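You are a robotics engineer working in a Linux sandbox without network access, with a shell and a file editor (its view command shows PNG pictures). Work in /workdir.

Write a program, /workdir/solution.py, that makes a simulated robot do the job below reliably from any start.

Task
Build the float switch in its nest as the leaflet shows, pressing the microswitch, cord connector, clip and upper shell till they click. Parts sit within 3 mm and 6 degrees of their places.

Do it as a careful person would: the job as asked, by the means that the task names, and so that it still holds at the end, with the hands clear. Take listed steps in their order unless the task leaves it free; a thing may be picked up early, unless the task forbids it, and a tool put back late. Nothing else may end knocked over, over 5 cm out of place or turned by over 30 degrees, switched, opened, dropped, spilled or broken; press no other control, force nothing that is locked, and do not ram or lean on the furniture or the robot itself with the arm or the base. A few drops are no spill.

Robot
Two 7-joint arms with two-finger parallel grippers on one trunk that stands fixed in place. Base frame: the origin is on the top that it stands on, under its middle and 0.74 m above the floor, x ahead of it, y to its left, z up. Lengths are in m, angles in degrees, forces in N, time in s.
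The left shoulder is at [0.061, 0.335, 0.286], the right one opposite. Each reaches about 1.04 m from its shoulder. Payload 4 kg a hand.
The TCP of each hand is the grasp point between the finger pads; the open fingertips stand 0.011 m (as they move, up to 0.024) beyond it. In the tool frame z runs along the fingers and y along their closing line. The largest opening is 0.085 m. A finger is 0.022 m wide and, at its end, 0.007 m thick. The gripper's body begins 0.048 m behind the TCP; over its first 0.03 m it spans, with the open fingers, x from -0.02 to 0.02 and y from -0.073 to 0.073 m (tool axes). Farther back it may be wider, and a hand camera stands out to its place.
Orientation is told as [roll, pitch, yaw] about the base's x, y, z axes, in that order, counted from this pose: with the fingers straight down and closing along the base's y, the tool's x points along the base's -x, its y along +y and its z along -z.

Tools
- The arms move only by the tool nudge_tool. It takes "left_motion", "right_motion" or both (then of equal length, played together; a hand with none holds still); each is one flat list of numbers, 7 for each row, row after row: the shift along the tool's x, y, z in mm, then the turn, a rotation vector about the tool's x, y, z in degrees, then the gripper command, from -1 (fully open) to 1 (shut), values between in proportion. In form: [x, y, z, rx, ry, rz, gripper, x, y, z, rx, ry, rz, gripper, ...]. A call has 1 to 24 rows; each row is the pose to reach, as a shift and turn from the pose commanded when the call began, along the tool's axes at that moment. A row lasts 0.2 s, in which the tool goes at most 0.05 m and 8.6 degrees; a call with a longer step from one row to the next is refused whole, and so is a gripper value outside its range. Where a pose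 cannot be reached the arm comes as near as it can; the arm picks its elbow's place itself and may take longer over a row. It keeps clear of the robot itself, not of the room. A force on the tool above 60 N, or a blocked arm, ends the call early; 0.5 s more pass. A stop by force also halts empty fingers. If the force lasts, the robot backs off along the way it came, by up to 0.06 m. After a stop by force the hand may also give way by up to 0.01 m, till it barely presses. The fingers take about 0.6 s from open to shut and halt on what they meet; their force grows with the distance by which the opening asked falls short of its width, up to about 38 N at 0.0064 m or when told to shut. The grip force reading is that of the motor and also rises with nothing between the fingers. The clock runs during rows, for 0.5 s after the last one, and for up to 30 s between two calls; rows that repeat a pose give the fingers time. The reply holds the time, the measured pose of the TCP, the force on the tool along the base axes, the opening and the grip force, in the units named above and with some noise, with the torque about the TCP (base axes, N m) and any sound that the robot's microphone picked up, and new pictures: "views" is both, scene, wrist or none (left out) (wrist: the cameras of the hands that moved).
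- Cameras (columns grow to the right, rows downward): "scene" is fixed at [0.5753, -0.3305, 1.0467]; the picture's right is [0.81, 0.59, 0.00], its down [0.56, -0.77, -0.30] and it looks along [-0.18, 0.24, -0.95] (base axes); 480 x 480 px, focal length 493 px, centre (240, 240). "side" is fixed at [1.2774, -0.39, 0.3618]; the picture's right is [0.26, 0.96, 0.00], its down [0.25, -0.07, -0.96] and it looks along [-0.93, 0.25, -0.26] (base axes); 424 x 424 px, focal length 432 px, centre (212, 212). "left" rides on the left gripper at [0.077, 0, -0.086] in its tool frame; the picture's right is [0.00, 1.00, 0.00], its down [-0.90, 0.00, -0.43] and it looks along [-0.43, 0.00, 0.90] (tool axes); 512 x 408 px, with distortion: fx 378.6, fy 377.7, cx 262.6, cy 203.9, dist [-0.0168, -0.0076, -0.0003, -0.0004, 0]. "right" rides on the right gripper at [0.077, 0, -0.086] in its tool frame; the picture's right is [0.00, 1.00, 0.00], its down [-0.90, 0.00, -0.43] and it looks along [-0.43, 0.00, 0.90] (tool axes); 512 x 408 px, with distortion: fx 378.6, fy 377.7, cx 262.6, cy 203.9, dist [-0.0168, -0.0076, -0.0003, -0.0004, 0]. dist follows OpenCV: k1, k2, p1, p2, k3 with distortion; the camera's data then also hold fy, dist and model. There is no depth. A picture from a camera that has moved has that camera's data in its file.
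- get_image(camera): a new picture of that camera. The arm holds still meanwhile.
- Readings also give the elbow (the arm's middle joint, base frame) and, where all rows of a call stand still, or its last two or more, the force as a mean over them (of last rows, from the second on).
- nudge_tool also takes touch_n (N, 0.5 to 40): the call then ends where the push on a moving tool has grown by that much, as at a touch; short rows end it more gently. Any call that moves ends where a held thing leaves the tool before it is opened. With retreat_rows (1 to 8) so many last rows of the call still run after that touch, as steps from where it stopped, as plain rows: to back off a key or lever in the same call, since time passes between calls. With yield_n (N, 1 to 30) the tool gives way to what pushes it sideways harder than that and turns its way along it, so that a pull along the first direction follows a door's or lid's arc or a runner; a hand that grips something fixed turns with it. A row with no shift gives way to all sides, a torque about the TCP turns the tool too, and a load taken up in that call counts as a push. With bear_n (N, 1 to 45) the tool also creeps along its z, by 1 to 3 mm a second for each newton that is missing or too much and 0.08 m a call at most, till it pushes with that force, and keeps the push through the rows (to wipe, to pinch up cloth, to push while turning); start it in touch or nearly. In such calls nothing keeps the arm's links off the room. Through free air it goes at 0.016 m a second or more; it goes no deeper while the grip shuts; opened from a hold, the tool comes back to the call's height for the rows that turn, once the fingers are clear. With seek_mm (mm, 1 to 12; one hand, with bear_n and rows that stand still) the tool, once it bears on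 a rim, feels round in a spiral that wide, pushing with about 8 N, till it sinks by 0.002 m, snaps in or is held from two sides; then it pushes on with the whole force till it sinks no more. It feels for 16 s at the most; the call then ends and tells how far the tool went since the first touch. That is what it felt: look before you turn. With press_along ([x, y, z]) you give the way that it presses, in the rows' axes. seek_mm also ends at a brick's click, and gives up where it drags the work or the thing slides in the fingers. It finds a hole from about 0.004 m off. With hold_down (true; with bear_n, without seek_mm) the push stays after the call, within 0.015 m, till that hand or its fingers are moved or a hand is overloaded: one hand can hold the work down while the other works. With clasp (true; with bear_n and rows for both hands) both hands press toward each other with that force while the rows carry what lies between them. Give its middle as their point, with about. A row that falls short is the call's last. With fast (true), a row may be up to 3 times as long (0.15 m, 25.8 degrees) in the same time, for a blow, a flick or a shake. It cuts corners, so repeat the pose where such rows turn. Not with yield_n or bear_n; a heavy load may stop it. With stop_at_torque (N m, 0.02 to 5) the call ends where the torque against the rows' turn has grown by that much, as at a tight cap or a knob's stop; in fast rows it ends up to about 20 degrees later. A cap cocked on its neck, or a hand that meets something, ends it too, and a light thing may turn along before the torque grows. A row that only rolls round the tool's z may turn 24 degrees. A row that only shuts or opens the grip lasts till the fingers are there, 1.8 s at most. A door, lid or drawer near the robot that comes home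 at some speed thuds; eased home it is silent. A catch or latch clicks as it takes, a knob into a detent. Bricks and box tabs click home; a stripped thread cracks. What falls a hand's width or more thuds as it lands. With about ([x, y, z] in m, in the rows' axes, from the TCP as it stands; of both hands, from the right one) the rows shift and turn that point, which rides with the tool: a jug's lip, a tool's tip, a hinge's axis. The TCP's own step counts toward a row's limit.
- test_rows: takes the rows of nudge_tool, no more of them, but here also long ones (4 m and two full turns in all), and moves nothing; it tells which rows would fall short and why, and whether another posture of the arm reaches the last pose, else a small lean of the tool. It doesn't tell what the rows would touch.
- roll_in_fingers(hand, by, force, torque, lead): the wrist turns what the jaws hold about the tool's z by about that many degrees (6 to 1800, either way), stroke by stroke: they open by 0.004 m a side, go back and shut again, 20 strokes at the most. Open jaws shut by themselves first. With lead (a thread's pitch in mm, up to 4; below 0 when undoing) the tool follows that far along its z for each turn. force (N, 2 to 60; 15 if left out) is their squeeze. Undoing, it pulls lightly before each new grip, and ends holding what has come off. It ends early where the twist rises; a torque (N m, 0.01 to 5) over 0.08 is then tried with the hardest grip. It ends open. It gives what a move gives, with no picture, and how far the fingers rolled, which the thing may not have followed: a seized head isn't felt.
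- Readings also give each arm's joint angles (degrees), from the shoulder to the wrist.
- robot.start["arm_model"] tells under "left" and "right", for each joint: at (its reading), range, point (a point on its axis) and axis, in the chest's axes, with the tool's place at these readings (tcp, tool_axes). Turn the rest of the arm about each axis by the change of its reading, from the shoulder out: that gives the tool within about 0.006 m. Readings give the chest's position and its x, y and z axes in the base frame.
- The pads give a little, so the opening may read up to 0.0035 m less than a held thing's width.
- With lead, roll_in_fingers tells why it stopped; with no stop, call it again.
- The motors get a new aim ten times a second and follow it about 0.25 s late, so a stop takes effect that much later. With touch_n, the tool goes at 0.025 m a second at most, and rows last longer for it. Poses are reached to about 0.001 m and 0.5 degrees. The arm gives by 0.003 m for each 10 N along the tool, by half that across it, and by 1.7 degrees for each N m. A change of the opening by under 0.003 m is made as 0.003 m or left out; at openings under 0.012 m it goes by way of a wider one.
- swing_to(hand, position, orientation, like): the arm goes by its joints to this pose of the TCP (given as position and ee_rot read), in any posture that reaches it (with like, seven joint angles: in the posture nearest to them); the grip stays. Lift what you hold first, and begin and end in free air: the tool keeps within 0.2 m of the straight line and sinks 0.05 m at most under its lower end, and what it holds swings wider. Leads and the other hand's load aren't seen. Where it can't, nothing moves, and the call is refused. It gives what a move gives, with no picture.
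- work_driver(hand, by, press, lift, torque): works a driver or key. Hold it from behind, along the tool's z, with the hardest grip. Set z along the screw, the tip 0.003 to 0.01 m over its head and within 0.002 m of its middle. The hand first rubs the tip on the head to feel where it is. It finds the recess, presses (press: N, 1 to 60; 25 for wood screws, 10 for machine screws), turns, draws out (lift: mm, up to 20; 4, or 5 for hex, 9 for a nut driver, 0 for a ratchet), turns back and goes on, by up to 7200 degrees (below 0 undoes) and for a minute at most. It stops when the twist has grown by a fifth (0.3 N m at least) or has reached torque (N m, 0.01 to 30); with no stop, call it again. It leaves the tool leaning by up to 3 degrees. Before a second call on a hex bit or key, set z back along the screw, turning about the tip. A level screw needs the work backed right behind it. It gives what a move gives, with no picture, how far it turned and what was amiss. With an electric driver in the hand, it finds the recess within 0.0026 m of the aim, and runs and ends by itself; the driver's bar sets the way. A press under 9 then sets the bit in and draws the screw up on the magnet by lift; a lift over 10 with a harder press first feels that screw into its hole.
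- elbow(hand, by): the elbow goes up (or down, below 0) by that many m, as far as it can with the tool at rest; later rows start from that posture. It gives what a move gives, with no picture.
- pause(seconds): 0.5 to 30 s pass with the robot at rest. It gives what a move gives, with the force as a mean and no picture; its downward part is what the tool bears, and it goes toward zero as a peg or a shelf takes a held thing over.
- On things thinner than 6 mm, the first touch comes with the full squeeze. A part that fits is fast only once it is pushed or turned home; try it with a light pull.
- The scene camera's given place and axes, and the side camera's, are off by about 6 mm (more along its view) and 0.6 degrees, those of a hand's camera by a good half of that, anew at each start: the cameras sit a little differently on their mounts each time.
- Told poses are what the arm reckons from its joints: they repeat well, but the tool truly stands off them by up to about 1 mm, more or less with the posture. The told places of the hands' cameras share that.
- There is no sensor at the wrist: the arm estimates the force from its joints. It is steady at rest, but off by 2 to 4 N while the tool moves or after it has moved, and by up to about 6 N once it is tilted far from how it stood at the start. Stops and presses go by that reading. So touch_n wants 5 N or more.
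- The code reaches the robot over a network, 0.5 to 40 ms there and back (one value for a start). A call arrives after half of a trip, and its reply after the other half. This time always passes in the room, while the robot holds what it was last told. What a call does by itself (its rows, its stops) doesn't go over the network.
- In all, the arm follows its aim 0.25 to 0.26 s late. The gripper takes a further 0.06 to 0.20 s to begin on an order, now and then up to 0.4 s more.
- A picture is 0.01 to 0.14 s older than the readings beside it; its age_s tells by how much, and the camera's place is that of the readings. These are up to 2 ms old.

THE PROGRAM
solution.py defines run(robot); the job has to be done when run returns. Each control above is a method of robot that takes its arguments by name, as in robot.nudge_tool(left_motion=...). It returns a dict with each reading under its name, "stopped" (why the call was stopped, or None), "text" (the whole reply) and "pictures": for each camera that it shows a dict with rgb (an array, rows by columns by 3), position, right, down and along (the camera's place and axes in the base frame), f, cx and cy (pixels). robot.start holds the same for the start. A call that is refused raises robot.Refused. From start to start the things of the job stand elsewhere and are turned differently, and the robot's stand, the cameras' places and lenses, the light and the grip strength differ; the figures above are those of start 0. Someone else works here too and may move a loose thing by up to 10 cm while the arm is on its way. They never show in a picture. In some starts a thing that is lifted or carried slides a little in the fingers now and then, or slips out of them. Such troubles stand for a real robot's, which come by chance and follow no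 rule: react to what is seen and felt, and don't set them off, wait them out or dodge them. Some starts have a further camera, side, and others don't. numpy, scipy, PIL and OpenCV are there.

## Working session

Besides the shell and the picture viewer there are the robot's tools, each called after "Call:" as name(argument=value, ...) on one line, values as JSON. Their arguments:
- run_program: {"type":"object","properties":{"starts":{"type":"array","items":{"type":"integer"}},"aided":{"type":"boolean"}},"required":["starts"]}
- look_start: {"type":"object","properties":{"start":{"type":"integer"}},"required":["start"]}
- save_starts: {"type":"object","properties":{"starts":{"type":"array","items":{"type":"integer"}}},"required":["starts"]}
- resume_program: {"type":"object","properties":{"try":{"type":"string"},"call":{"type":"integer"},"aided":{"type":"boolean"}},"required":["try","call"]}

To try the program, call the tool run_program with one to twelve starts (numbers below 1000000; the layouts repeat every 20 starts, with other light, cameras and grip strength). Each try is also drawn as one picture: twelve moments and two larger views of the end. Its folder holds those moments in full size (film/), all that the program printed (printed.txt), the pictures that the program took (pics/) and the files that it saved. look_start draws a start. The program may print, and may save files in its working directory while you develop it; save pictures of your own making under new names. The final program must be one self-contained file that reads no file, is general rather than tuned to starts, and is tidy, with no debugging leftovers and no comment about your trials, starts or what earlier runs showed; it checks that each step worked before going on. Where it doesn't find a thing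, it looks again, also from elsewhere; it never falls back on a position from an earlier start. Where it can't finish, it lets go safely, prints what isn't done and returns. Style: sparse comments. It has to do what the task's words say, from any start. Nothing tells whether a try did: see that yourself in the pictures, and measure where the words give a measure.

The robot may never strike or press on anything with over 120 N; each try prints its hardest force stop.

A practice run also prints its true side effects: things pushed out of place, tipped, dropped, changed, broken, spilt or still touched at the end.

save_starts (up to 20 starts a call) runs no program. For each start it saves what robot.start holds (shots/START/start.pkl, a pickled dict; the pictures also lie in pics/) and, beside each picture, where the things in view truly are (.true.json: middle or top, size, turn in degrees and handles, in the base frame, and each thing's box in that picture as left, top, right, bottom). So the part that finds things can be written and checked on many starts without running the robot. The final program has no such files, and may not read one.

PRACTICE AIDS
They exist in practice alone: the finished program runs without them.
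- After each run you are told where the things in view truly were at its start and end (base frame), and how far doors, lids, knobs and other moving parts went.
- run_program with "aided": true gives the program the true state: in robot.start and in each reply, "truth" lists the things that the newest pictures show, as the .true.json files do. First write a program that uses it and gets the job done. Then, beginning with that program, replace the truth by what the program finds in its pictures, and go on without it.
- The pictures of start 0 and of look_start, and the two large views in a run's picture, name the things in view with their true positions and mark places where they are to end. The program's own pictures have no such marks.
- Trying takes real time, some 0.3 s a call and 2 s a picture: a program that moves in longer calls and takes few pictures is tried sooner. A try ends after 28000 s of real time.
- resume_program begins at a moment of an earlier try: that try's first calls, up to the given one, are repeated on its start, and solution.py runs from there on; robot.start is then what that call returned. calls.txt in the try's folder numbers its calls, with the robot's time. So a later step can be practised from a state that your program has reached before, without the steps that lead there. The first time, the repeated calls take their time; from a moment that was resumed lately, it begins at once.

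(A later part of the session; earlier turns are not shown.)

```bash
cd /workdir && cat src/10_head.py src/25_parts.py src/40_arm.py
```

```text
"""Builds the float switch in its nest, in the leaflet's order.

Parts are found by colour, measured by fitting edge models to the hand cameras'
pictures, measured again in the fingers, set in and, where they snap, pressed
till the microphone reports the click.
"""
import collections
import contextlib
import copy
import functools
import itertools
import math

import cv2
import numpy as np
from numpy.linalg import inv
from scipy import ndimage
from scipy.spatial import ConvexHull
from scipy.spatial.transform import Rotation

MM = 0.001
UP = np.array([0.0, 0.0, 1.0])


class Trouble(Exception):
    """A step went wrong in a way that another attempt may mend."""


# ---------------------------------------------------------------- geometry

def frame(R=np.eye(3), p=(0, 0, 0)):
    T = np.eye(4)
    T[:3, :3], T[:3, 3] = R, p
    return T


def shift(x=0.0, y=0.0, z=0.0):
    return frame(p=(x, y, z))


def turn(x=0.0, y=0.0, z=0.0):
    return frame(Rotation.from_euler('xyz', [x, y, z], degrees=True).as_matrix())


def apply(T, pts):
    return np.asarray(pts) @ T[:3, :3].T + T[:3, 3]


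def twist(v):
    return frame(Rotation.from_rotvec(v[3:]).as_matrix(), v[:3])


def rotvec(T):
    return Rotation.from_matrix(T[:3, :3]).as_rotvec(degrees=True)


def heading(T):
    return math.degrees(math.atan2(T[1, 0], T[0, 0]))


def lean(T):
    return math.degrees(math.acos(np.clip(T[2, 2], -1, 1)))


def angle(A, B):
    return np.linalg.norm(rotvec(inv(A) @ B))


def upright(T, z=0.0):
    return shift(T[0, 3], T[1, 3], z) @ turn(z=heading(T))


def wrap(a):
    return (a + 180) % 360 - 180


def unit(v):
    return v / np.maximum(np.linalg.norm(v, axis=-1, keepdims=True), 1e-12)


DOWN = frame(np.diag([-1.0, 1.0, -1.0]))

# ---------------------------------------------------------------- the job's things (mm)
# Each stands on z = 0 with +x toward the cord's end of the float.

SHELL = (-24.85, 26.35, 32.95, 17.9)
SIDES = (-1, 1)
REVERSIBLE = ('microswitch', 'cord connector', 'striker')


def nest_solids():
    return [box(-79.6, 89.6, -49.7, 49.7, 0.2, 7.2), box(58, 70.7, -7.7, 7.7, 7.8, 13.5),
            wall(SHELL, [(0.7, 7.8), (6.15, 7.8), (6.15, 12.7), (2.15, 12.7), (0.7, 10.8)])]


def lower_shell_solids():
    solids = [wall(SHELL, [(-3, 0), (0, 0), (0, 13.8), (-3, 13.8)], notch=5),
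              loft([level(egg(SHELL, -0.5), 0.1), level(egg(SHELL, -0.5), 3.9)]),
              box(15.2, 31, -12.85, 12.85, 3.9, 9.9), box(-44.4, -41.3, -8, 8, 3.9, 8.9)]
    for s in SIDES:
        solids += [box(-32.9, -6.9, s * 14, s * 17, 3.9, 8.9), box(5.7, 8.6, s * 5, s * 13, 3.9, 8.9),
                   loft([level(circle(26, s * 9.5, r, 12), z) for r, z in ((1.35, 9.9), (1.35, 15.3), (0.5, 17))])]
    return solids


def switch_solids():
    solids = [box(-7.85, 7.85, -13.85, 13.85, 0, 10.3), box(-10.4, -7.85, -2.9, 2.9, 2.7, 7.4)]
    for s in SIDES:
        solids += [box(7.85, 12, s * 2.7, s * 7.3, 4, 4.8),
                   loft([level(circle(3, s * 9.45, 1.95, 10), z) for z in (-0.02, 10.32)])]
    return solids


def connector_solids():
    sockets = [loft([np.insert(circle(s * 3.5, 8, 2.5, 10), 0, x, axis=1) for x in (14.5, 15.45)]) for s in SIDES]
    return [rounded_box(-2.55, 15, -7.9, 7.9, 0, 16, 1.8), box(-11.85, -2.6, -4.2, 4.2, 0, 16),
            box(-13.9, -11.85, -6.35, 6.35, 0, 16)] + sockets


def cage_solids():
    def flared(outline):
        return loft([level(outline(flare), z) for flare, z in ((0, 2.3), (0, 14.3), (1.1, 16))])
    solids = [box(-23, 23, -13.5, 13.5, 0, 2.3), flared(lambda f: oblong(-23, -19.5 - f, -11.1, 11.1))]
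    for s in SIDES:
        solids += [flared(lambda f: oblong(-23, 23, *sorted((s * (10 + f), s * 13.5)))),
                   flared(lambda f: oblong(19.4, 23, *sorted((s * (3.6 + f), s * 10))))]
    return solids


def striker_solids():
    return [box(-7.35, -2.55, -9.1, 9.1, 0.2, 19.7), box(-2.55, 7.8, -2.95, 2.95, 0.2, 19.7)]


def clip_solids():
    solids = [box(-22.9, 22.9, -13.35, 13.35, 13.1, 15.6)]
    for s in SIDES:
        solids += [box(-12, 12, s * 13.9, s * 16.7, 0, 16), box(-22.9, 22.9, s * 10.4, s * 13.35, 4.5, 13.1),
                   box(23.35, 26, s * 4.4, s * 10, 0, 16), box(-26, -23.35, s * 4.4, s * 10, 0, 16)]
    return solids


def upper_shell_solids():
    shape = (-24.9, 28.95, 32.8, 20.4)
    dome = [level(egg(shape, 7.8 * (math.cos(a) - 1)), 20 + 8.7 * math.sin(a)) for a in np.radians(range(0, 91, 15))]
    rim = [(-5.4, 4.2), (-1.4, 4.2), (-1.4, 0), (0, 0), (0, 13), (-5.4, 13)]
    return [wall(shape, rim, notch=4.9), loft([level(egg(shape), 13)] + dome)]


class Part:
    """A part: how it looks, how it is held and where it belongs.

    place is its x and z in the lower shell, grip the x of the fingertips and their usual and greatest height,
    colour its mean over a disc of radius core, press the x at which a part that snaps is pushed home,
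    entry how far along x from its place it has the most room on the way down, release how far over its place
    it is let go and slack how far off it may sit. The striker is left 1.3 mm short of the cage's end wall,
    which would kick it back at any jolt, and so has less slack.
    """

    def __init__(self, name, model, place, grip, width, colour, core, press=None, entry=0, release=-0.5, slack=2.4,
                 turns=(0,)):
        self.name, self.model, self.turns, self.release, self.slack = name, model, turns, release * MM, slack * MM
        self.place = shift(place[0] * MM, 0, place[1] * MM)
        self.grip_x, self.grip_z, self.grip_limit = np.multiply(grip, MM)
        self.width, self.core, self.entry, self.colour = width * MM, core * MM, entry * MM, np.array(colour)
        self.press = None if press is None else np.array([press * MM, 0, model.high[2]])
        self.radius = np.linalg.norm(model.vertices[:, :2], axis=1).max()
        self.round, self.vivid = isinstance(model, MirrorBall), np.linalg.norm(colour[1:]) > 0.5
        self.least = 0.18 if self.round else 0.4
        self.flip = shift(z=model.low[2] + model.high[2]) @ turn(x=180) if name in REVERSIBLE else None
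        self.half_turn = shift(*model.middle) @ turn(z=180) @ shift(*-model.middle)
        self.printed, self.small = name == 'microswitch', self.radius < 0.035 and not self.round
        self.pose, self.spot, self.top = None, None, UP
        self.loose, self.astray, self.misses, self.steps = press is not None, False, 0, 0

    def lose(self, spot):
        """From now on the part may lie anyhow, somewhere near a spot."""
        self.pose, self.spot, self.top, self.astray = None, spot * [1, 1, 0], UP, True

    def lies(self):
        """All the ways in which it can rest on the bench, with its middle over the origin."""
        return [np.eye(4)] if self.round else [turn(z=yaw) @ T for T in self.model.lies for yaw in range(0, 360, 12)]

    def distinct(self, hits, most, apart):
        """The poses of the first hits that differ from each other by some degrees or stand elsewhere."""
        kept, middle = [], np.r_[self.model.middle, 1]
        for _, T in hits[:400]:
            twins = [T] if self.flip is None else [T, T @ self.flip]
            if len(kept) < most and all(min(angle(twin, S) for twin in twins) > apart
                                        or np.linalg.norm((T - S) @ middle) > 0.008 for S in kept):
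                kept.append(T)
        return kept

    def mismatch(self, colour, in_nest=False):
        """How far a colour is from its own; in the nest the light is dimmer and bluer."""
        strength, off = np.linalg.norm(self.colour[1:]), colour - self.colour
        slack = np.array([0.09 + 0.25 * strength, 0.015 + 0.22 * strength, 0.015 + 0.22 * strength])
        return (((off - in_nest * np.clip(off, [-0.5, 0, 0], [0, 0, 0.06])) / slack) ** 2).sum(-1)


def leaflet_parts():
    """The parts in the leaflet's order."""
    return [
        Part('lower shell', Model(lower_shell_solids()), place=(0, 0), release=-2,
             grip=(-24, 6.5, 10), width=52, colour=(-0.3, -0.5, 0.66), core=17),
        Part('microswitch', Model(switch_solids()), place=(23, 10), press=1,
             grip=(0, 5, 6.5), width=28, colour=(-0.42, 0.11, 0.07), core=9),
        Part('cord connector', Model(connector_solids()), place=(56.3, 6), press=-6, entry=-0.8,
             grip=(8.5, 4, 11), width=16, colour=(-0.18, 0.05, 0.12), core=7),
        Part('ball cage', Model(cage_solids()), place=(-17.8, 4.2), release=-2,
             grip=(0, 10.8, 12), width=27, colour=(0.2, 0.08, 0.04), core=14),
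        Part('striker', Model(striker_solids()), place=(2.5, 6.6), entry=-1.3, release=-2, slack=1.1,
             grip=(-5, 14.5, 15.5), width=18, colour=(-0.25, -0.6, -0.32), core=5),
        Part('steel ball', MirrorBall(9.5), place=(-21, 6.6), release=7.5, turns=range(0, 180, 20),
             grip=(0, 7, 8.3), width=19, colour=(0.25, 0.07, 0.08), core=5),
        Part('clip', Model(clip_solids()), place=(-17.8, 16), press=0, release=1.5, turns=(0, 180),
             grip=(0, 5, 11), width=33, colour=(0.1, 0.27, -1.15), core=12),
        Part('upper shell', Model(upper_shell_solids(), seam=13), place=(0, 9.5), press=0, entry=-0.7,
             grip=(-24, 6, 15), width=57, colour=(-0.05, 1.0, 0.03), core=17)]


# ---------------------------------------------------------------- the gripper (mm, tool frame)

CAMERA = shift(0.0768, 0, -0.0861) @ turn(y=-25.49) @ turn(z=90)


def tip_reach(width):
    """How far the fingertips stand beyond the TCP at an opening (m)."""
    return math.sqrt(0.05715 ** 2 - (width / 2 - 0.0056) ** 2) - 0.03255


def pad_model(width):
    half, tip = width / 2 / MM, tip_reach(width) / MM
    a = np.radians(range(0, 91, 30))
    side = np.vstack([[(11, tip - 37.5)], np.c_[6 + 5 * np.cos(a), tip - 5 + 5 * np.sin(a)]])
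    outline = np.vstack([side, side[::-1] * [-1, 1]])
    return Model([loft([np.insert(outline, 1, y, axis=1) for y in sorted((s * (half + y0), s * (half + y1)))[::-1]])
                  for s in SIDES for y0, y1 in ((0, 1.55), (1.55, 6.6))])


def finger_model(width):
    """Blocks that cover the fingers, to tell what they hide."""
    half, tip = width / 2 / MM, tip_reach(width) / MM
    return Model([box(-x, x, s * half, s * (half + y), tip - z0, tip - z1) for s in SIDES
                  for x, y, z0, z1 in ((11, 6.6, 38, 0), (8, 15, 45, 6), (14, 42, 75, 39))])


def finger_points(width):
    """Points on the leading faces of the fingers."""
    half, tip = width / 2, tip_reach(width)
    return np.array([(x * MM, s * (half + y * MM), tip - z * MM) for s in SIDES
                     for xs, ys, z in ((11, (0, 6.6), 0), (8, (11, 15), 7), (14, (20, 31, 42), 39))
                     for x in np.linspace(-xs, xs, 5) for y in ys])


# ---------------------------------------------------------------- arms

def hand_spheres(opening):
    """Spheres (x, y, z, radius in the tool frame) that cover the gripper and its cameras."""
    half = opening / 2
    rows = [(0, 0, -0.125, 0.045), (0, 0, -0.08, 0.043), (0.077, 0, -0.092, 0.028), (0.05, 0, -0.12, 0.025),
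            (0.05, 0.025, -0.165, 0.032), (0.05, -0.025, -0.165, 0.032), (-0.05, 0, -0.11, 0.028)]
    for s in (-1, 1):
        rows += [(0, s * (half + 0.005), 0.005, 0.013), (0, s * (half + 0.012), -0.02, 0.017),
                 (0, s * (half * 0.5 + 0.033), -0.055, 0.022)]
    return np.array(rows)


HAND_POINTS = np.vstack([sphere[:3] + sphere[3] * unit(np.array(list(itertools.product((-1, 0, 1), repeat=3))))
                         for sphere in hand_spheres(0)[:7]])
MAST = np.array([(0, 0, 0.03, 0.06), (0.055, 0, 0.09, 0.04), (-0.08, 0, 0.1, 0.05)]
                + [(-0.005 - 0.2 * z, 0, z, 0.035) for z in np.arange(0.1, 0.7, 0.04)])
HEAD = np.array([(-0.1, 0, 0.72, 0.11)])
MARGIN = 0.008


def gap(a, b):
    """Least distance between two sets of spheres."""
    return (np.linalg.norm(a[:, None, :3] - b[None, :, :3], axis=2) - a[:, None, 3] - b[None, :, 3]).min()


class Chain:
    """Kinematics of one arm in the base frame."""

    def __init__(self, start, side):
        m = start['arm_model'][side]
        chest = frame(np.array(start['chest axes'], float).T, start['chest position'])
        self.mirror = 1 if side == 'right' else -1
        self.at = np.array(m['at'], float)
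        self.low, self.high = np.array(m['range'], float).T
        self.point = apply(chest, m['point'])
        self.axis = unit(np.array(m['axis'], float) @ chest[:3, :3].T)
        self.tool = chest @ frame(Rotation.from_matrix(np.array(m['tool_axes']).T).as_matrix(), m['tcp'])
        self.K = np.array([np.cross(np.eye(3), a) for a in self.axis])
        self.K2 = self.K @ self.K
        self.foot = self.point[0, :2]

    def forward(self, q):
        a = np.radians(q - self.at)[:, None, None]
        steps = np.eye(3) + np.sin(a) * self.K + (1 - np.cos(a)) * self.K2
        R, t = np.eye(3), np.zeros(3)
        pts, axes = np.empty((7, 3)), np.empty((7, 3))
        for i in range(7):
            pts[i], axes[i] = R @ self.point[i] + t, R @ self.axis[i]
            R = R @ steps[i]
            t = pts[i] - R @ self.point[i]
        return frame(R, t) @ self.tool, pts, axes

    def solve(self, T, swivel=0.0, seed=None):
        """Elbow-up joint angles for a tool pose, with the third joint at swivel; None if out of reach."""
        wrist = T[:3, 3] - 0.3095 * T[:3, 2]
        out = wrist - [*self.foot, self.point[1, 2]]
        span = np.linalg.norm(out)
        if not 0.247 < span < 0.728:
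            return None
        if seed is None:
            j1 = self.mirror * math.degrees(math.atan2(out[1], out[0]))
            j4 = 180 - math.degrees(math.acos((0.2758 - span ** 2) / 0.2645))
            j2 = math.degrees(math.acos(out[2] / span) - math.acos((0.0783 + span ** 2) / (0.8416 * span)))
            j7 = wrap(self.mirror * heading(T) - j1)
            seed = [j1, j2, 0, j4, 0, 180 - j2 - j4, j7]
        q = np.array(seed, float)
        free = np.arange(7) != 2
        for _ in range(60):
            q[2] += np.clip(swivel - q[2], -10, 10)
            now, pts, axes = self.forward(q)
            e = np.r_[T[:3, 3] - now[:3, 3], 0.3 * np.radians(rotvec(T @ inv(now)))]
            if np.linalg.norm(e) < 1e-4 and q[2] == swivel:
                q[6] = wrap(q[6])
                return q if self.within(q) else None
            J = np.vstack([np.cross(axes, now[:3, 3] - pts).T, 0.3 * axes.T])[:, free]
            dq = J.T @ np.linalg.solve(J @ J.T + 2e-5 * np.eye(6), e)
            q[free] += np.degrees(dq * min(1, 0.3 / np.abs(dq).max()))
        return None

    def within(self, q):
        """Whether a posture keeps off the joints' limits and off a straight wrist, where the elbow swings about."""
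        margin = np.array([5, 5, 5, 1, 5, 3, 8])
        return bool(np.all(q > self.low + margin) and np.all(q < self.high - margin) and q[5] > 15)

    def spheres(self, q, opening=0.085):
        """Spheres over the base, the links and the hand, and the tool's pose."""
        T, pts, _ = self.forward(q)
        base = np.array([(*self.foot, z, 0.055) for z in np.arange(0.03, 0.32, 0.045)])
        links = [np.c_[np.linspace(pts[a], pts[b], n)[1:], np.full(n - 1, r)]
                 for a, b, n, r in ((1, 3, 9, 0.058), (3, 5, 8, 0.053), (5, 6, 5, 0.046))]
        hand = hand_spheres(opening)
        hand[:, :3] = apply(T, hand[:, :3])
        return base, np.vstack(links), hand, T


class Arm:
    """One arm: its readings, its camera, straight moves of the tool and planned swings."""

    def __init__(self, cell, side):
        self.cell, self.side = cell, side
        self.chain = Chain(cell.robot.start, side)
        self.command, self.load = -1.0, None
        self.mount, self.calibrated = np.eye(4), False
        self.offset, self.stray, self.gaps, self.lift = np.zeros(3), np.eye(4), [], 0.0
        self.aim = self.pose
        self.register(cell.robot.start['pictures'][side])

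    def read(self, key):
        return np.array(self.cell.last[f'{self.side}_{key}'], float)

    @property
    def pose(self):
        return shift(*self.read('position') - self.offset) @ turn(*self.read('ee_rot')) @ DOWN

    @property
    def joints(self):
        return self.read('joint angles')

    @property
    def width(self):
        return float(self.read('width'))

    @property
    def other(self):
        return next(a for a in self.cell.arms if a is not self)

    def register(self, picture):
        """Splits what the told TCP and the told camera disagree by into an offset in the room and one on the hand."""
        tool = told_pose(picture) @ inv(CAMERA)
        self.gaps.append(np.c_[np.eye(3), tool[:3, :3], self.read('position') - tool[:3, 3]])
        # While the hand points down, the two can't be told apart in height; the one in the room is small.
        height = np.clip(np.array(self.gaps)[:, 2, 6].mean(), -0.0003, 0.0012)
        prior = np.diag([0.15, 0.15, 10, 0.3, 0.3, 0.1]) @ np.c_[np.eye(6), [0, 0, height, 0, 0, 0]]
        rows = np.vstack([prior, *self.gaps])
        offset, on_hand = np.split(np.linalg.lstsq(rows[:, :6], rows[:, 6], rcond=None)[0], 2)
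        offset = offset - self.lift * UP
        self.aim = shift(*self.offset - offset) @ self.aim
        self.offset, self.stray = offset, inv(CAMERA) @ shift(*on_hand) @ CAMERA

    def correct(self, by):
        """From now on the hand is taken to stand higher by so much."""
        self.lift, self.offset, self.aim = self.lift + by, self.offset - by * UP, shift(z=by) @ self.aim

    def look(self):
        picture = self.cell.robot.get_image(camera=self.side)['pictures'][self.side]
        self.register(picture)
        return View(picture, self)

    def calibrate(self):
        """Finds how the camera sits on the hand from its pictures of the finger pads."""
        found = []
        for width in (0.07, 0.055, 0.04, 0.025, 0.06, 0.045, 0.03):
            self.open(width)
            view, pads = self.look(), pad_model(self.width)
            view.fingers = view.fingers[:0]
            hits = matches(view, pads, [view.tool @ shift(z=z * MM) for z in range(-27, 28, 3)], 0.016, level=False)
            T, share = best_of(fit([view], pads, T, (5, 5, 5, 0.35, 0.35, 0.35), view.tool,
                                   spreads=(4, 3, 2, 1.3, 1, 0.8, 0.8)) for _, T in ranked(hits)[:3])
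            mount = inv(CAMERA) @ inv(T) @ view.pose
            note('mount', self.side, mount[:3, 3] / MM, rotvec(mount), share)  # dbg
            if share > 0.45:
                found.append(np.r_[mount[:3, 3], np.radians(rotvec(mount))])
            if len(found) == 4:
                self.mount, self.calibrated = twist(np.median(found, axis=0)), True
                return
        raise Trouble(f'the {self.side} camera does not show its fingers')

    def check(self):
        stopped = self.cell.last['stopped']
        halted = stopped and 'as was asked' not in stopped
        if halted:
            self.aim = self.pose
        if self.load and self.width < max(self.load.width - 0.005, 0.002):
            part, self.load = self.load.part, None
            part.lose(apply(self.pose, (0, 0, 0.02)))
            raise Trouble(f'the {part.name} slipped out of the fingers')
        if halted:
            raise Trouble(stopped)

    def arrive(self):
        """In free air the commanded pose, which rows count from, is near the measured one."""
        off = inv(self.aim) @ self.pose
        if np.linalg.norm(off[:3, 3]) > 0.0018 or np.linalg.norm(rotvec(off)) > 0.9:
            note('NOTE resync', pose_text(off))  # dbg
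            self.aim = self.pose

    def rows(self, poses, **options):
        """Plays poses of the tool; tells whether it ran to the end rather than stopping at a touch."""
        steps = [inv(self.aim) @ T for T in poses]
        flat = [float(v) for D in steps for v in (*D[:3, 3] / MM, *rotvec(D), self.command)]
        stopped = self.cell.call('nudge_tool', **{f'{self.side}_motion': flat}, **options)['stopped']
        passed = [self.aim] + self.through(poses, 0.0001) if stopped else poses[-1:]
        here = self.pose[:3, 3]
        self.aim = min(passed, key=lambda T: np.linalg.norm(T[:3, 3] - here))
        self.check()
        return not stopped

    def through(self, poses, pace):
        """Poses at most a pace apart that lead from the commanded one through some others."""
        steps = []
        for a, b in zip([self.aim, *poses], poses):
            D = inv(a) @ b
            v = np.r_[D[:3, 3], np.radians(rotvec(D))]
            n = max(1, math.ceil(np.linalg.norm(v[:3]) / pace), math.ceil(np.linalg.norm(v[3:]) / 0.1))
            steps += [a @ twist(v * i / n) for i in range(1, n + 1)]
        return steps

    def play(self, poses, pace, **options):
        steps = self.through(poses, pace) + [poses[-1]]
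        return all(self.rows(steps[i:i + 24], **options) for i in range(0, len(steps), 24))

    def rise(self, by, pace=0.02):
        self.play([shift(z=by) @ self.aim], pace)
        self.arrive()

    def rise_clear(self):
        """Takes the fingers and what they hold above everything on the bench."""
        pts = [finger_points(self.width)]
        if self.load:
            pts.append(apply(self.load.pose, self.load.part.model.vertices))
        short = self.cell.headroom() - apply(self.pose, np.vstack(pts))[:, 2].min()
        if short > 0.004:
            self.rise(short)

    def approach(self, T):
        """Goes to a pose through what should be free air."""
        if not self.play([T], 0.005, touch_n=9):
            raise Trouble(f'the {self.side} hand met something on its way')
        self.arrive()

    def feel(self, *poses):
        """Goes slowly through some poses and stops at a touch; tells whether it got to the end."""
        return self.play(poses, 0.001, touch_n=7)

    def open(self, width):
        self.command, self.load = float(np.clip(1 - width / 0.0425, -1, 1)), None
        self.rows([self.aim] * 2)

    def clearance(self, q, opening=0.085, others=None):
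        """Least distance of the arm in a posture from the room, the mast and the other arm."""
        base, links, hand, _ = self.chain.spheres(q, opening)
        body = np.vstack([links, hand])
        others = self.other.joints if others is None else others
        fixed = np.vstack([MAST, HEAD, *self.other.chain.spheres(others)[:3]])
        return min(gap(body, fixed), gap(hand, base), self.cell.room_gap(body))

    def path_clear(self, a, b, floor, opening, need):
        n = max(2, int(np.abs(b - a)[:6].max() / 3), int(abs(b[6] - a[6]) / 12))
        for q in np.linspace(a, b, n + 1)[1:]:
            if self.chain.forward(q)[0][2, 3] < floor or self.clearance(q, opening) < need:
                return False
        return True

    def level_path(self, a, b):
        """Postures between two others that keep the tool's height as on a straight line."""
        za, zb = (self.chain.forward(q)[0][2, 3] for q in (a, b))
        mid = (a + b) / 2
        T = self.chain.forward(mid)[0]
        sag = T[2, 3] - (za + zb) / 2
        if abs(sag) < 0.006 + 0.15 * abs(za - zb) or max(abs(a[2]), abs(b[2])) > 50:
            return [b]
        q = self.chain.solve(shift(z=-sag) @ T, mid[2], mid)
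        return [b] if q is None else self.level_path(a, q) + self.level_path(q, b)

    def route(self, goal, opening):
        start = self.joints
        ends = [self.chain.forward(q)[0] for q in (start, goal)]
        floor = min(T[2, 3] for T in ends) - 0.012
        need = min(0.012, self.clearance(start, opening) - 0.003, self.clearance(goal, opening) - 0.003)

        def through(vias):
            path = [start]
            for q in [*vias, goal]:
                path += self.level_path(path[-1], q)
            ok = all(self.path_clear(a, b, floor, opening, need) for a, b in zip(path, path[1:]))
            return path[1:] if ok else None

        path = through([])
        if path:
            return path
        rng = np.random.default_rng(0)
        for trial in range(400):
            spread = 0.04 + trial * 0.0008
            vias = []
            for share in ([rng.uniform(0.2, 0.8)] if trial % 3 == 0 else [rng.uniform(0, 0.3), rng.uniform(0.7, 1)]):
                q = start + share * (goal - start)
                p = self.chain.forward(q)[0][:3, 3] + rng.normal(size=3) * spread * [1, 1, 0]
                p[2] = max(p[2], floor + 0.012) + max(0, rng.normal() * (spread - 0.06))
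                via = self.chain.solve(shift(*p) @ DOWN @ turn(z=180), float(np.clip(q[2], -40, 40)))
                if via is None:
                    via = self.chain.solve(shift(*p) @ DOWN @ turn(z=90), float(np.clip(q[2], -40, 40)))
                if via is not None:
                    via[6] = (start[6] if share < 0.3 else goal[6]) if len(vias) or share < 0.3 else q[6]
                    vias.append(via)
            if vias and all(self.clearance(q, opening) > need for q in vias):
                path = through(vias)
                if path:
                    return path
        raise Trouble(f'no free way for the {self.side} arm')

    def swing(self, q, splits=2):
        """Goes to a posture by the joints; where that is refused, in two halves."""
        T = self.chain.forward(q)[0]
        rpy = Rotation.from_matrix((T @ DOWN)[:3, :3]).as_euler('xyz', degrees=True)
        try:
            self.cell.call('swing_to', hand=self.side, position=(T[:3, 3] + self.offset).tolist(),
                           orientation=rpy.tolist(), like=q.tolist())
        except self.cell.robot.Refused:
            if not splits:
                raise
            self.swing((self.joints + q) / 2, splits - 1)
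            return self.swing(q, splits - 1)
        self.aim = T
        self.arrive()
        self.check()

    def posture(self, poses, opening, margin, others):
        """Joint angles for the first pose, with an elbow that suits all of the poses, and a cost."""
        cost = None
        for swivel in (0, 20, -20, 40, -40):
            qs = []
            for T in poses:
                q = self.chain.solve(T, swivel, qs[-1] if qs else None)
                if q is None or (qs and abs(q[6] - qs[-1][6]) > 90):
                    break
                qs.append(q)
            else:
                room = min(self.clearance(q, opening, others) for q in qs)
                if room > margin:
                    return qs[0], abs(swivel) / 40 + max(0, 0.04 - room) / 0.02
                cost = math.inf
        return None, cost

    def rests(self):
        """Folded postures that hold the hand high."""
        turns = (30, 60, 5) if self.side == 'left' else (-55, -20, 10)
        return [np.array([j1, -6, 0, 66, 0, 108, np.clip(self.joints[6], -150, 150)]) for j1 in turns]

    def go(self, goal):
        if np.abs(goal - self.joints).max() > 1.5:
            self.rise_clear()
            for q in self.route(goal, max(self.width, 0.03)):
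                self.swing(q)

    def park(self):
        if self.pose[2, 3] < 0.5:
            self.go(next((q for q in self.rests() if self.clearance(q) > 0.02), self.rests()[0]))
```

```bash
cd /workdir && cat runs/087_start194/notes.txt | cut -c1-260 | sed -n '1,400p' | grep -n "=====" ; grep -n "steel ball" runs/087_start194/notes.txt | head -30 | cut -c1-240
```

```text
21:===== lower shell 32.4 26
38:===== microswitch 77.7 49
64:===== cord connector 127.0 83
73:===== cord connector 152.7 97
83:===== cord connector 196.5 116
112:===== ball cage 261.1 154
129:===== striker 291.9 176
146:===== steel ball 324.0 198
171:===== steel ball 361.7 225
179:===== steel ball 369.4 230
192:===== steel ball 393.0 243
200:===== steel ball 400.5 248
208:===== steel ball 409.0 251
218:===== steel ball 423.8 257
228:===== steel ball 438.6 263
241:===== steel ball 463.4 277
252:===== steel ball 485.0 289
260:===== steel ball 492.7 294
271:===== steel ball 520.8 305
279:===== steel ball 529.2 310
293:===== steel ball 583.7 341
301:===== steel ball 592.7 344
309:===== steel ball 601.6 347
13:spot steel ball [ 0.7253 -0.2322  0.    ] [0.5, 3.1, 3.2]
146:===== steel ball 324.0 198
147:recognise steel ball 0.348 (727.2 -236.1 -0.1 | 0.0 0.0 -176.9) colour 0.016
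167:built steel ball (-0.0 0.0 -0.1 | 0.0 -0.1 -0.0) 0.29 TRUE c(-18.0 1.5 17.0) yaw -140 tilt 0 z [0.015, 0.034]
169:built steel ball (0.1 0.2 -0.1 | -0.0 0.1 -0.0) 0.171 TRUE c(-18.1 1.1 16.7) yaw -140 tilt 0 z [0.015, 0.034]
170:TROUBLE Trouble('the steel ball does not sit in its place') 361.7 225
171:===== steel ball 361.7 225
173:built steel ball (-0.1 0.3 -0.2 | -0.1 -0.0 0.0) 0.237 TRUE c(-18.3 1.2 16.8) yaw -140 tilt 0 z [0.015, 0.034]
175:guesses steel ball [2.36, 2.24, 1.79, 1.72, 1.64, 1.35, 1.35, 1.33]
176:astray steel ball score 3.639 share 0.356 [487.6 -51.2  28.3] yaw 0.0 lean 0.0 TRUE c(486.0 -50.0 25.0) yaw -140.0 tilt 0 z [0.015, 0.034]
178:TROUBLE Trouble('no hand can get at the steel ball') 369.4 230
179:===== steel ball 369.4 230
181:built steel ball (-0.2 -0.6 -0.0 | 0.1 0.2 0.0) 0.324 TRUE c(-18.2 1.4 17.2) yaw -140 tilt 0 z [0.015, 0.034]
183:built steel ball (-0.3 -0.1 -0.0 | 0.1 -0.0 -0.0) 0.249 TRUE c(-18.2 1.0 16.8) yaw -140 tilt 0 z [0.015, 0.034]
185:guesses steel ball [2.66, 2.21, 1.69, 1.5, 1.25, 1.11, 0.81, 0.74]
186:astray steel ball score 2.441 share 0.244 [505.3 -51.3  60.9] yaw -0.0 lean 0.0 TRUE c(486.0 -50.0 25.0) yaw -140.0 tilt 0 z [0.015, 0.034]
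191:TROUBLE Trouble('the fingers did not close on the steel ball') 393.0 243
192:===== steel ball 393.0 243
194:built steel ball (-0.0 -0.2 0.0 | 0.2 0.0 -0.0) 0.295 TRUE c(-18.7 1.5 17.0) yaw -140 tilt 0 z [0.015, 0.034]
196:guesses steel ball [2.71, 1.97, 1.93, 1.77, 1.46, 1.05, 0.9, 0.89]
197:astray steel ball score 3.769 share 0.38 [486.9 -52.4  26.2] yaw 0.0 lean 0.0 TRUE c(486.0 -50.0 25.0) yaw -140.0 tilt 0 z [0.015, 0.034]
199:TROUBLE Trouble('no hand can get at the steel ball') 400.5 248
200:===== steel ball 400.5 248
202:built steel ball (-0.0 0.5 -0.2 | -0.2 0.0 -0.0) 0.232 TRUE c(-18.1 1.3 16.8) yaw -140 tilt 0 z [0.015, 0.034]
204:guesses steel ball [2.44, 2.4, 1.81, 1.61, 1.55, 1.5, 1.26, 1.26]
205:astray steel ball score 3.62 share 0.362 [486.9 -51.6  26.8] yaw -0.0 lean 0.0 TRUE c(486.0 -50.0 25.0) yaw -140.0 tilt 0 z [0.015, 0.034]
207:TROUBLE Trouble('no hand can get at the steel ball') 409.0 251
208:===== steel ball 409.0 251
210:built steel ball (-0.0 -0.4 -0.1 | 0.3 -0.1 -0.0) 0.32 TRUE c(-18.3 1.2 17.0) yaw -140 tilt 0 z [0.015, 0.034]
212:built steel ball (0.1 0.1 -0.1 | -0.0 0.1 -0.0) 0.229 TRUE c(-18.2 1.0 16.7) yaw -140 tilt 0 z [0.015, 0.034]
```

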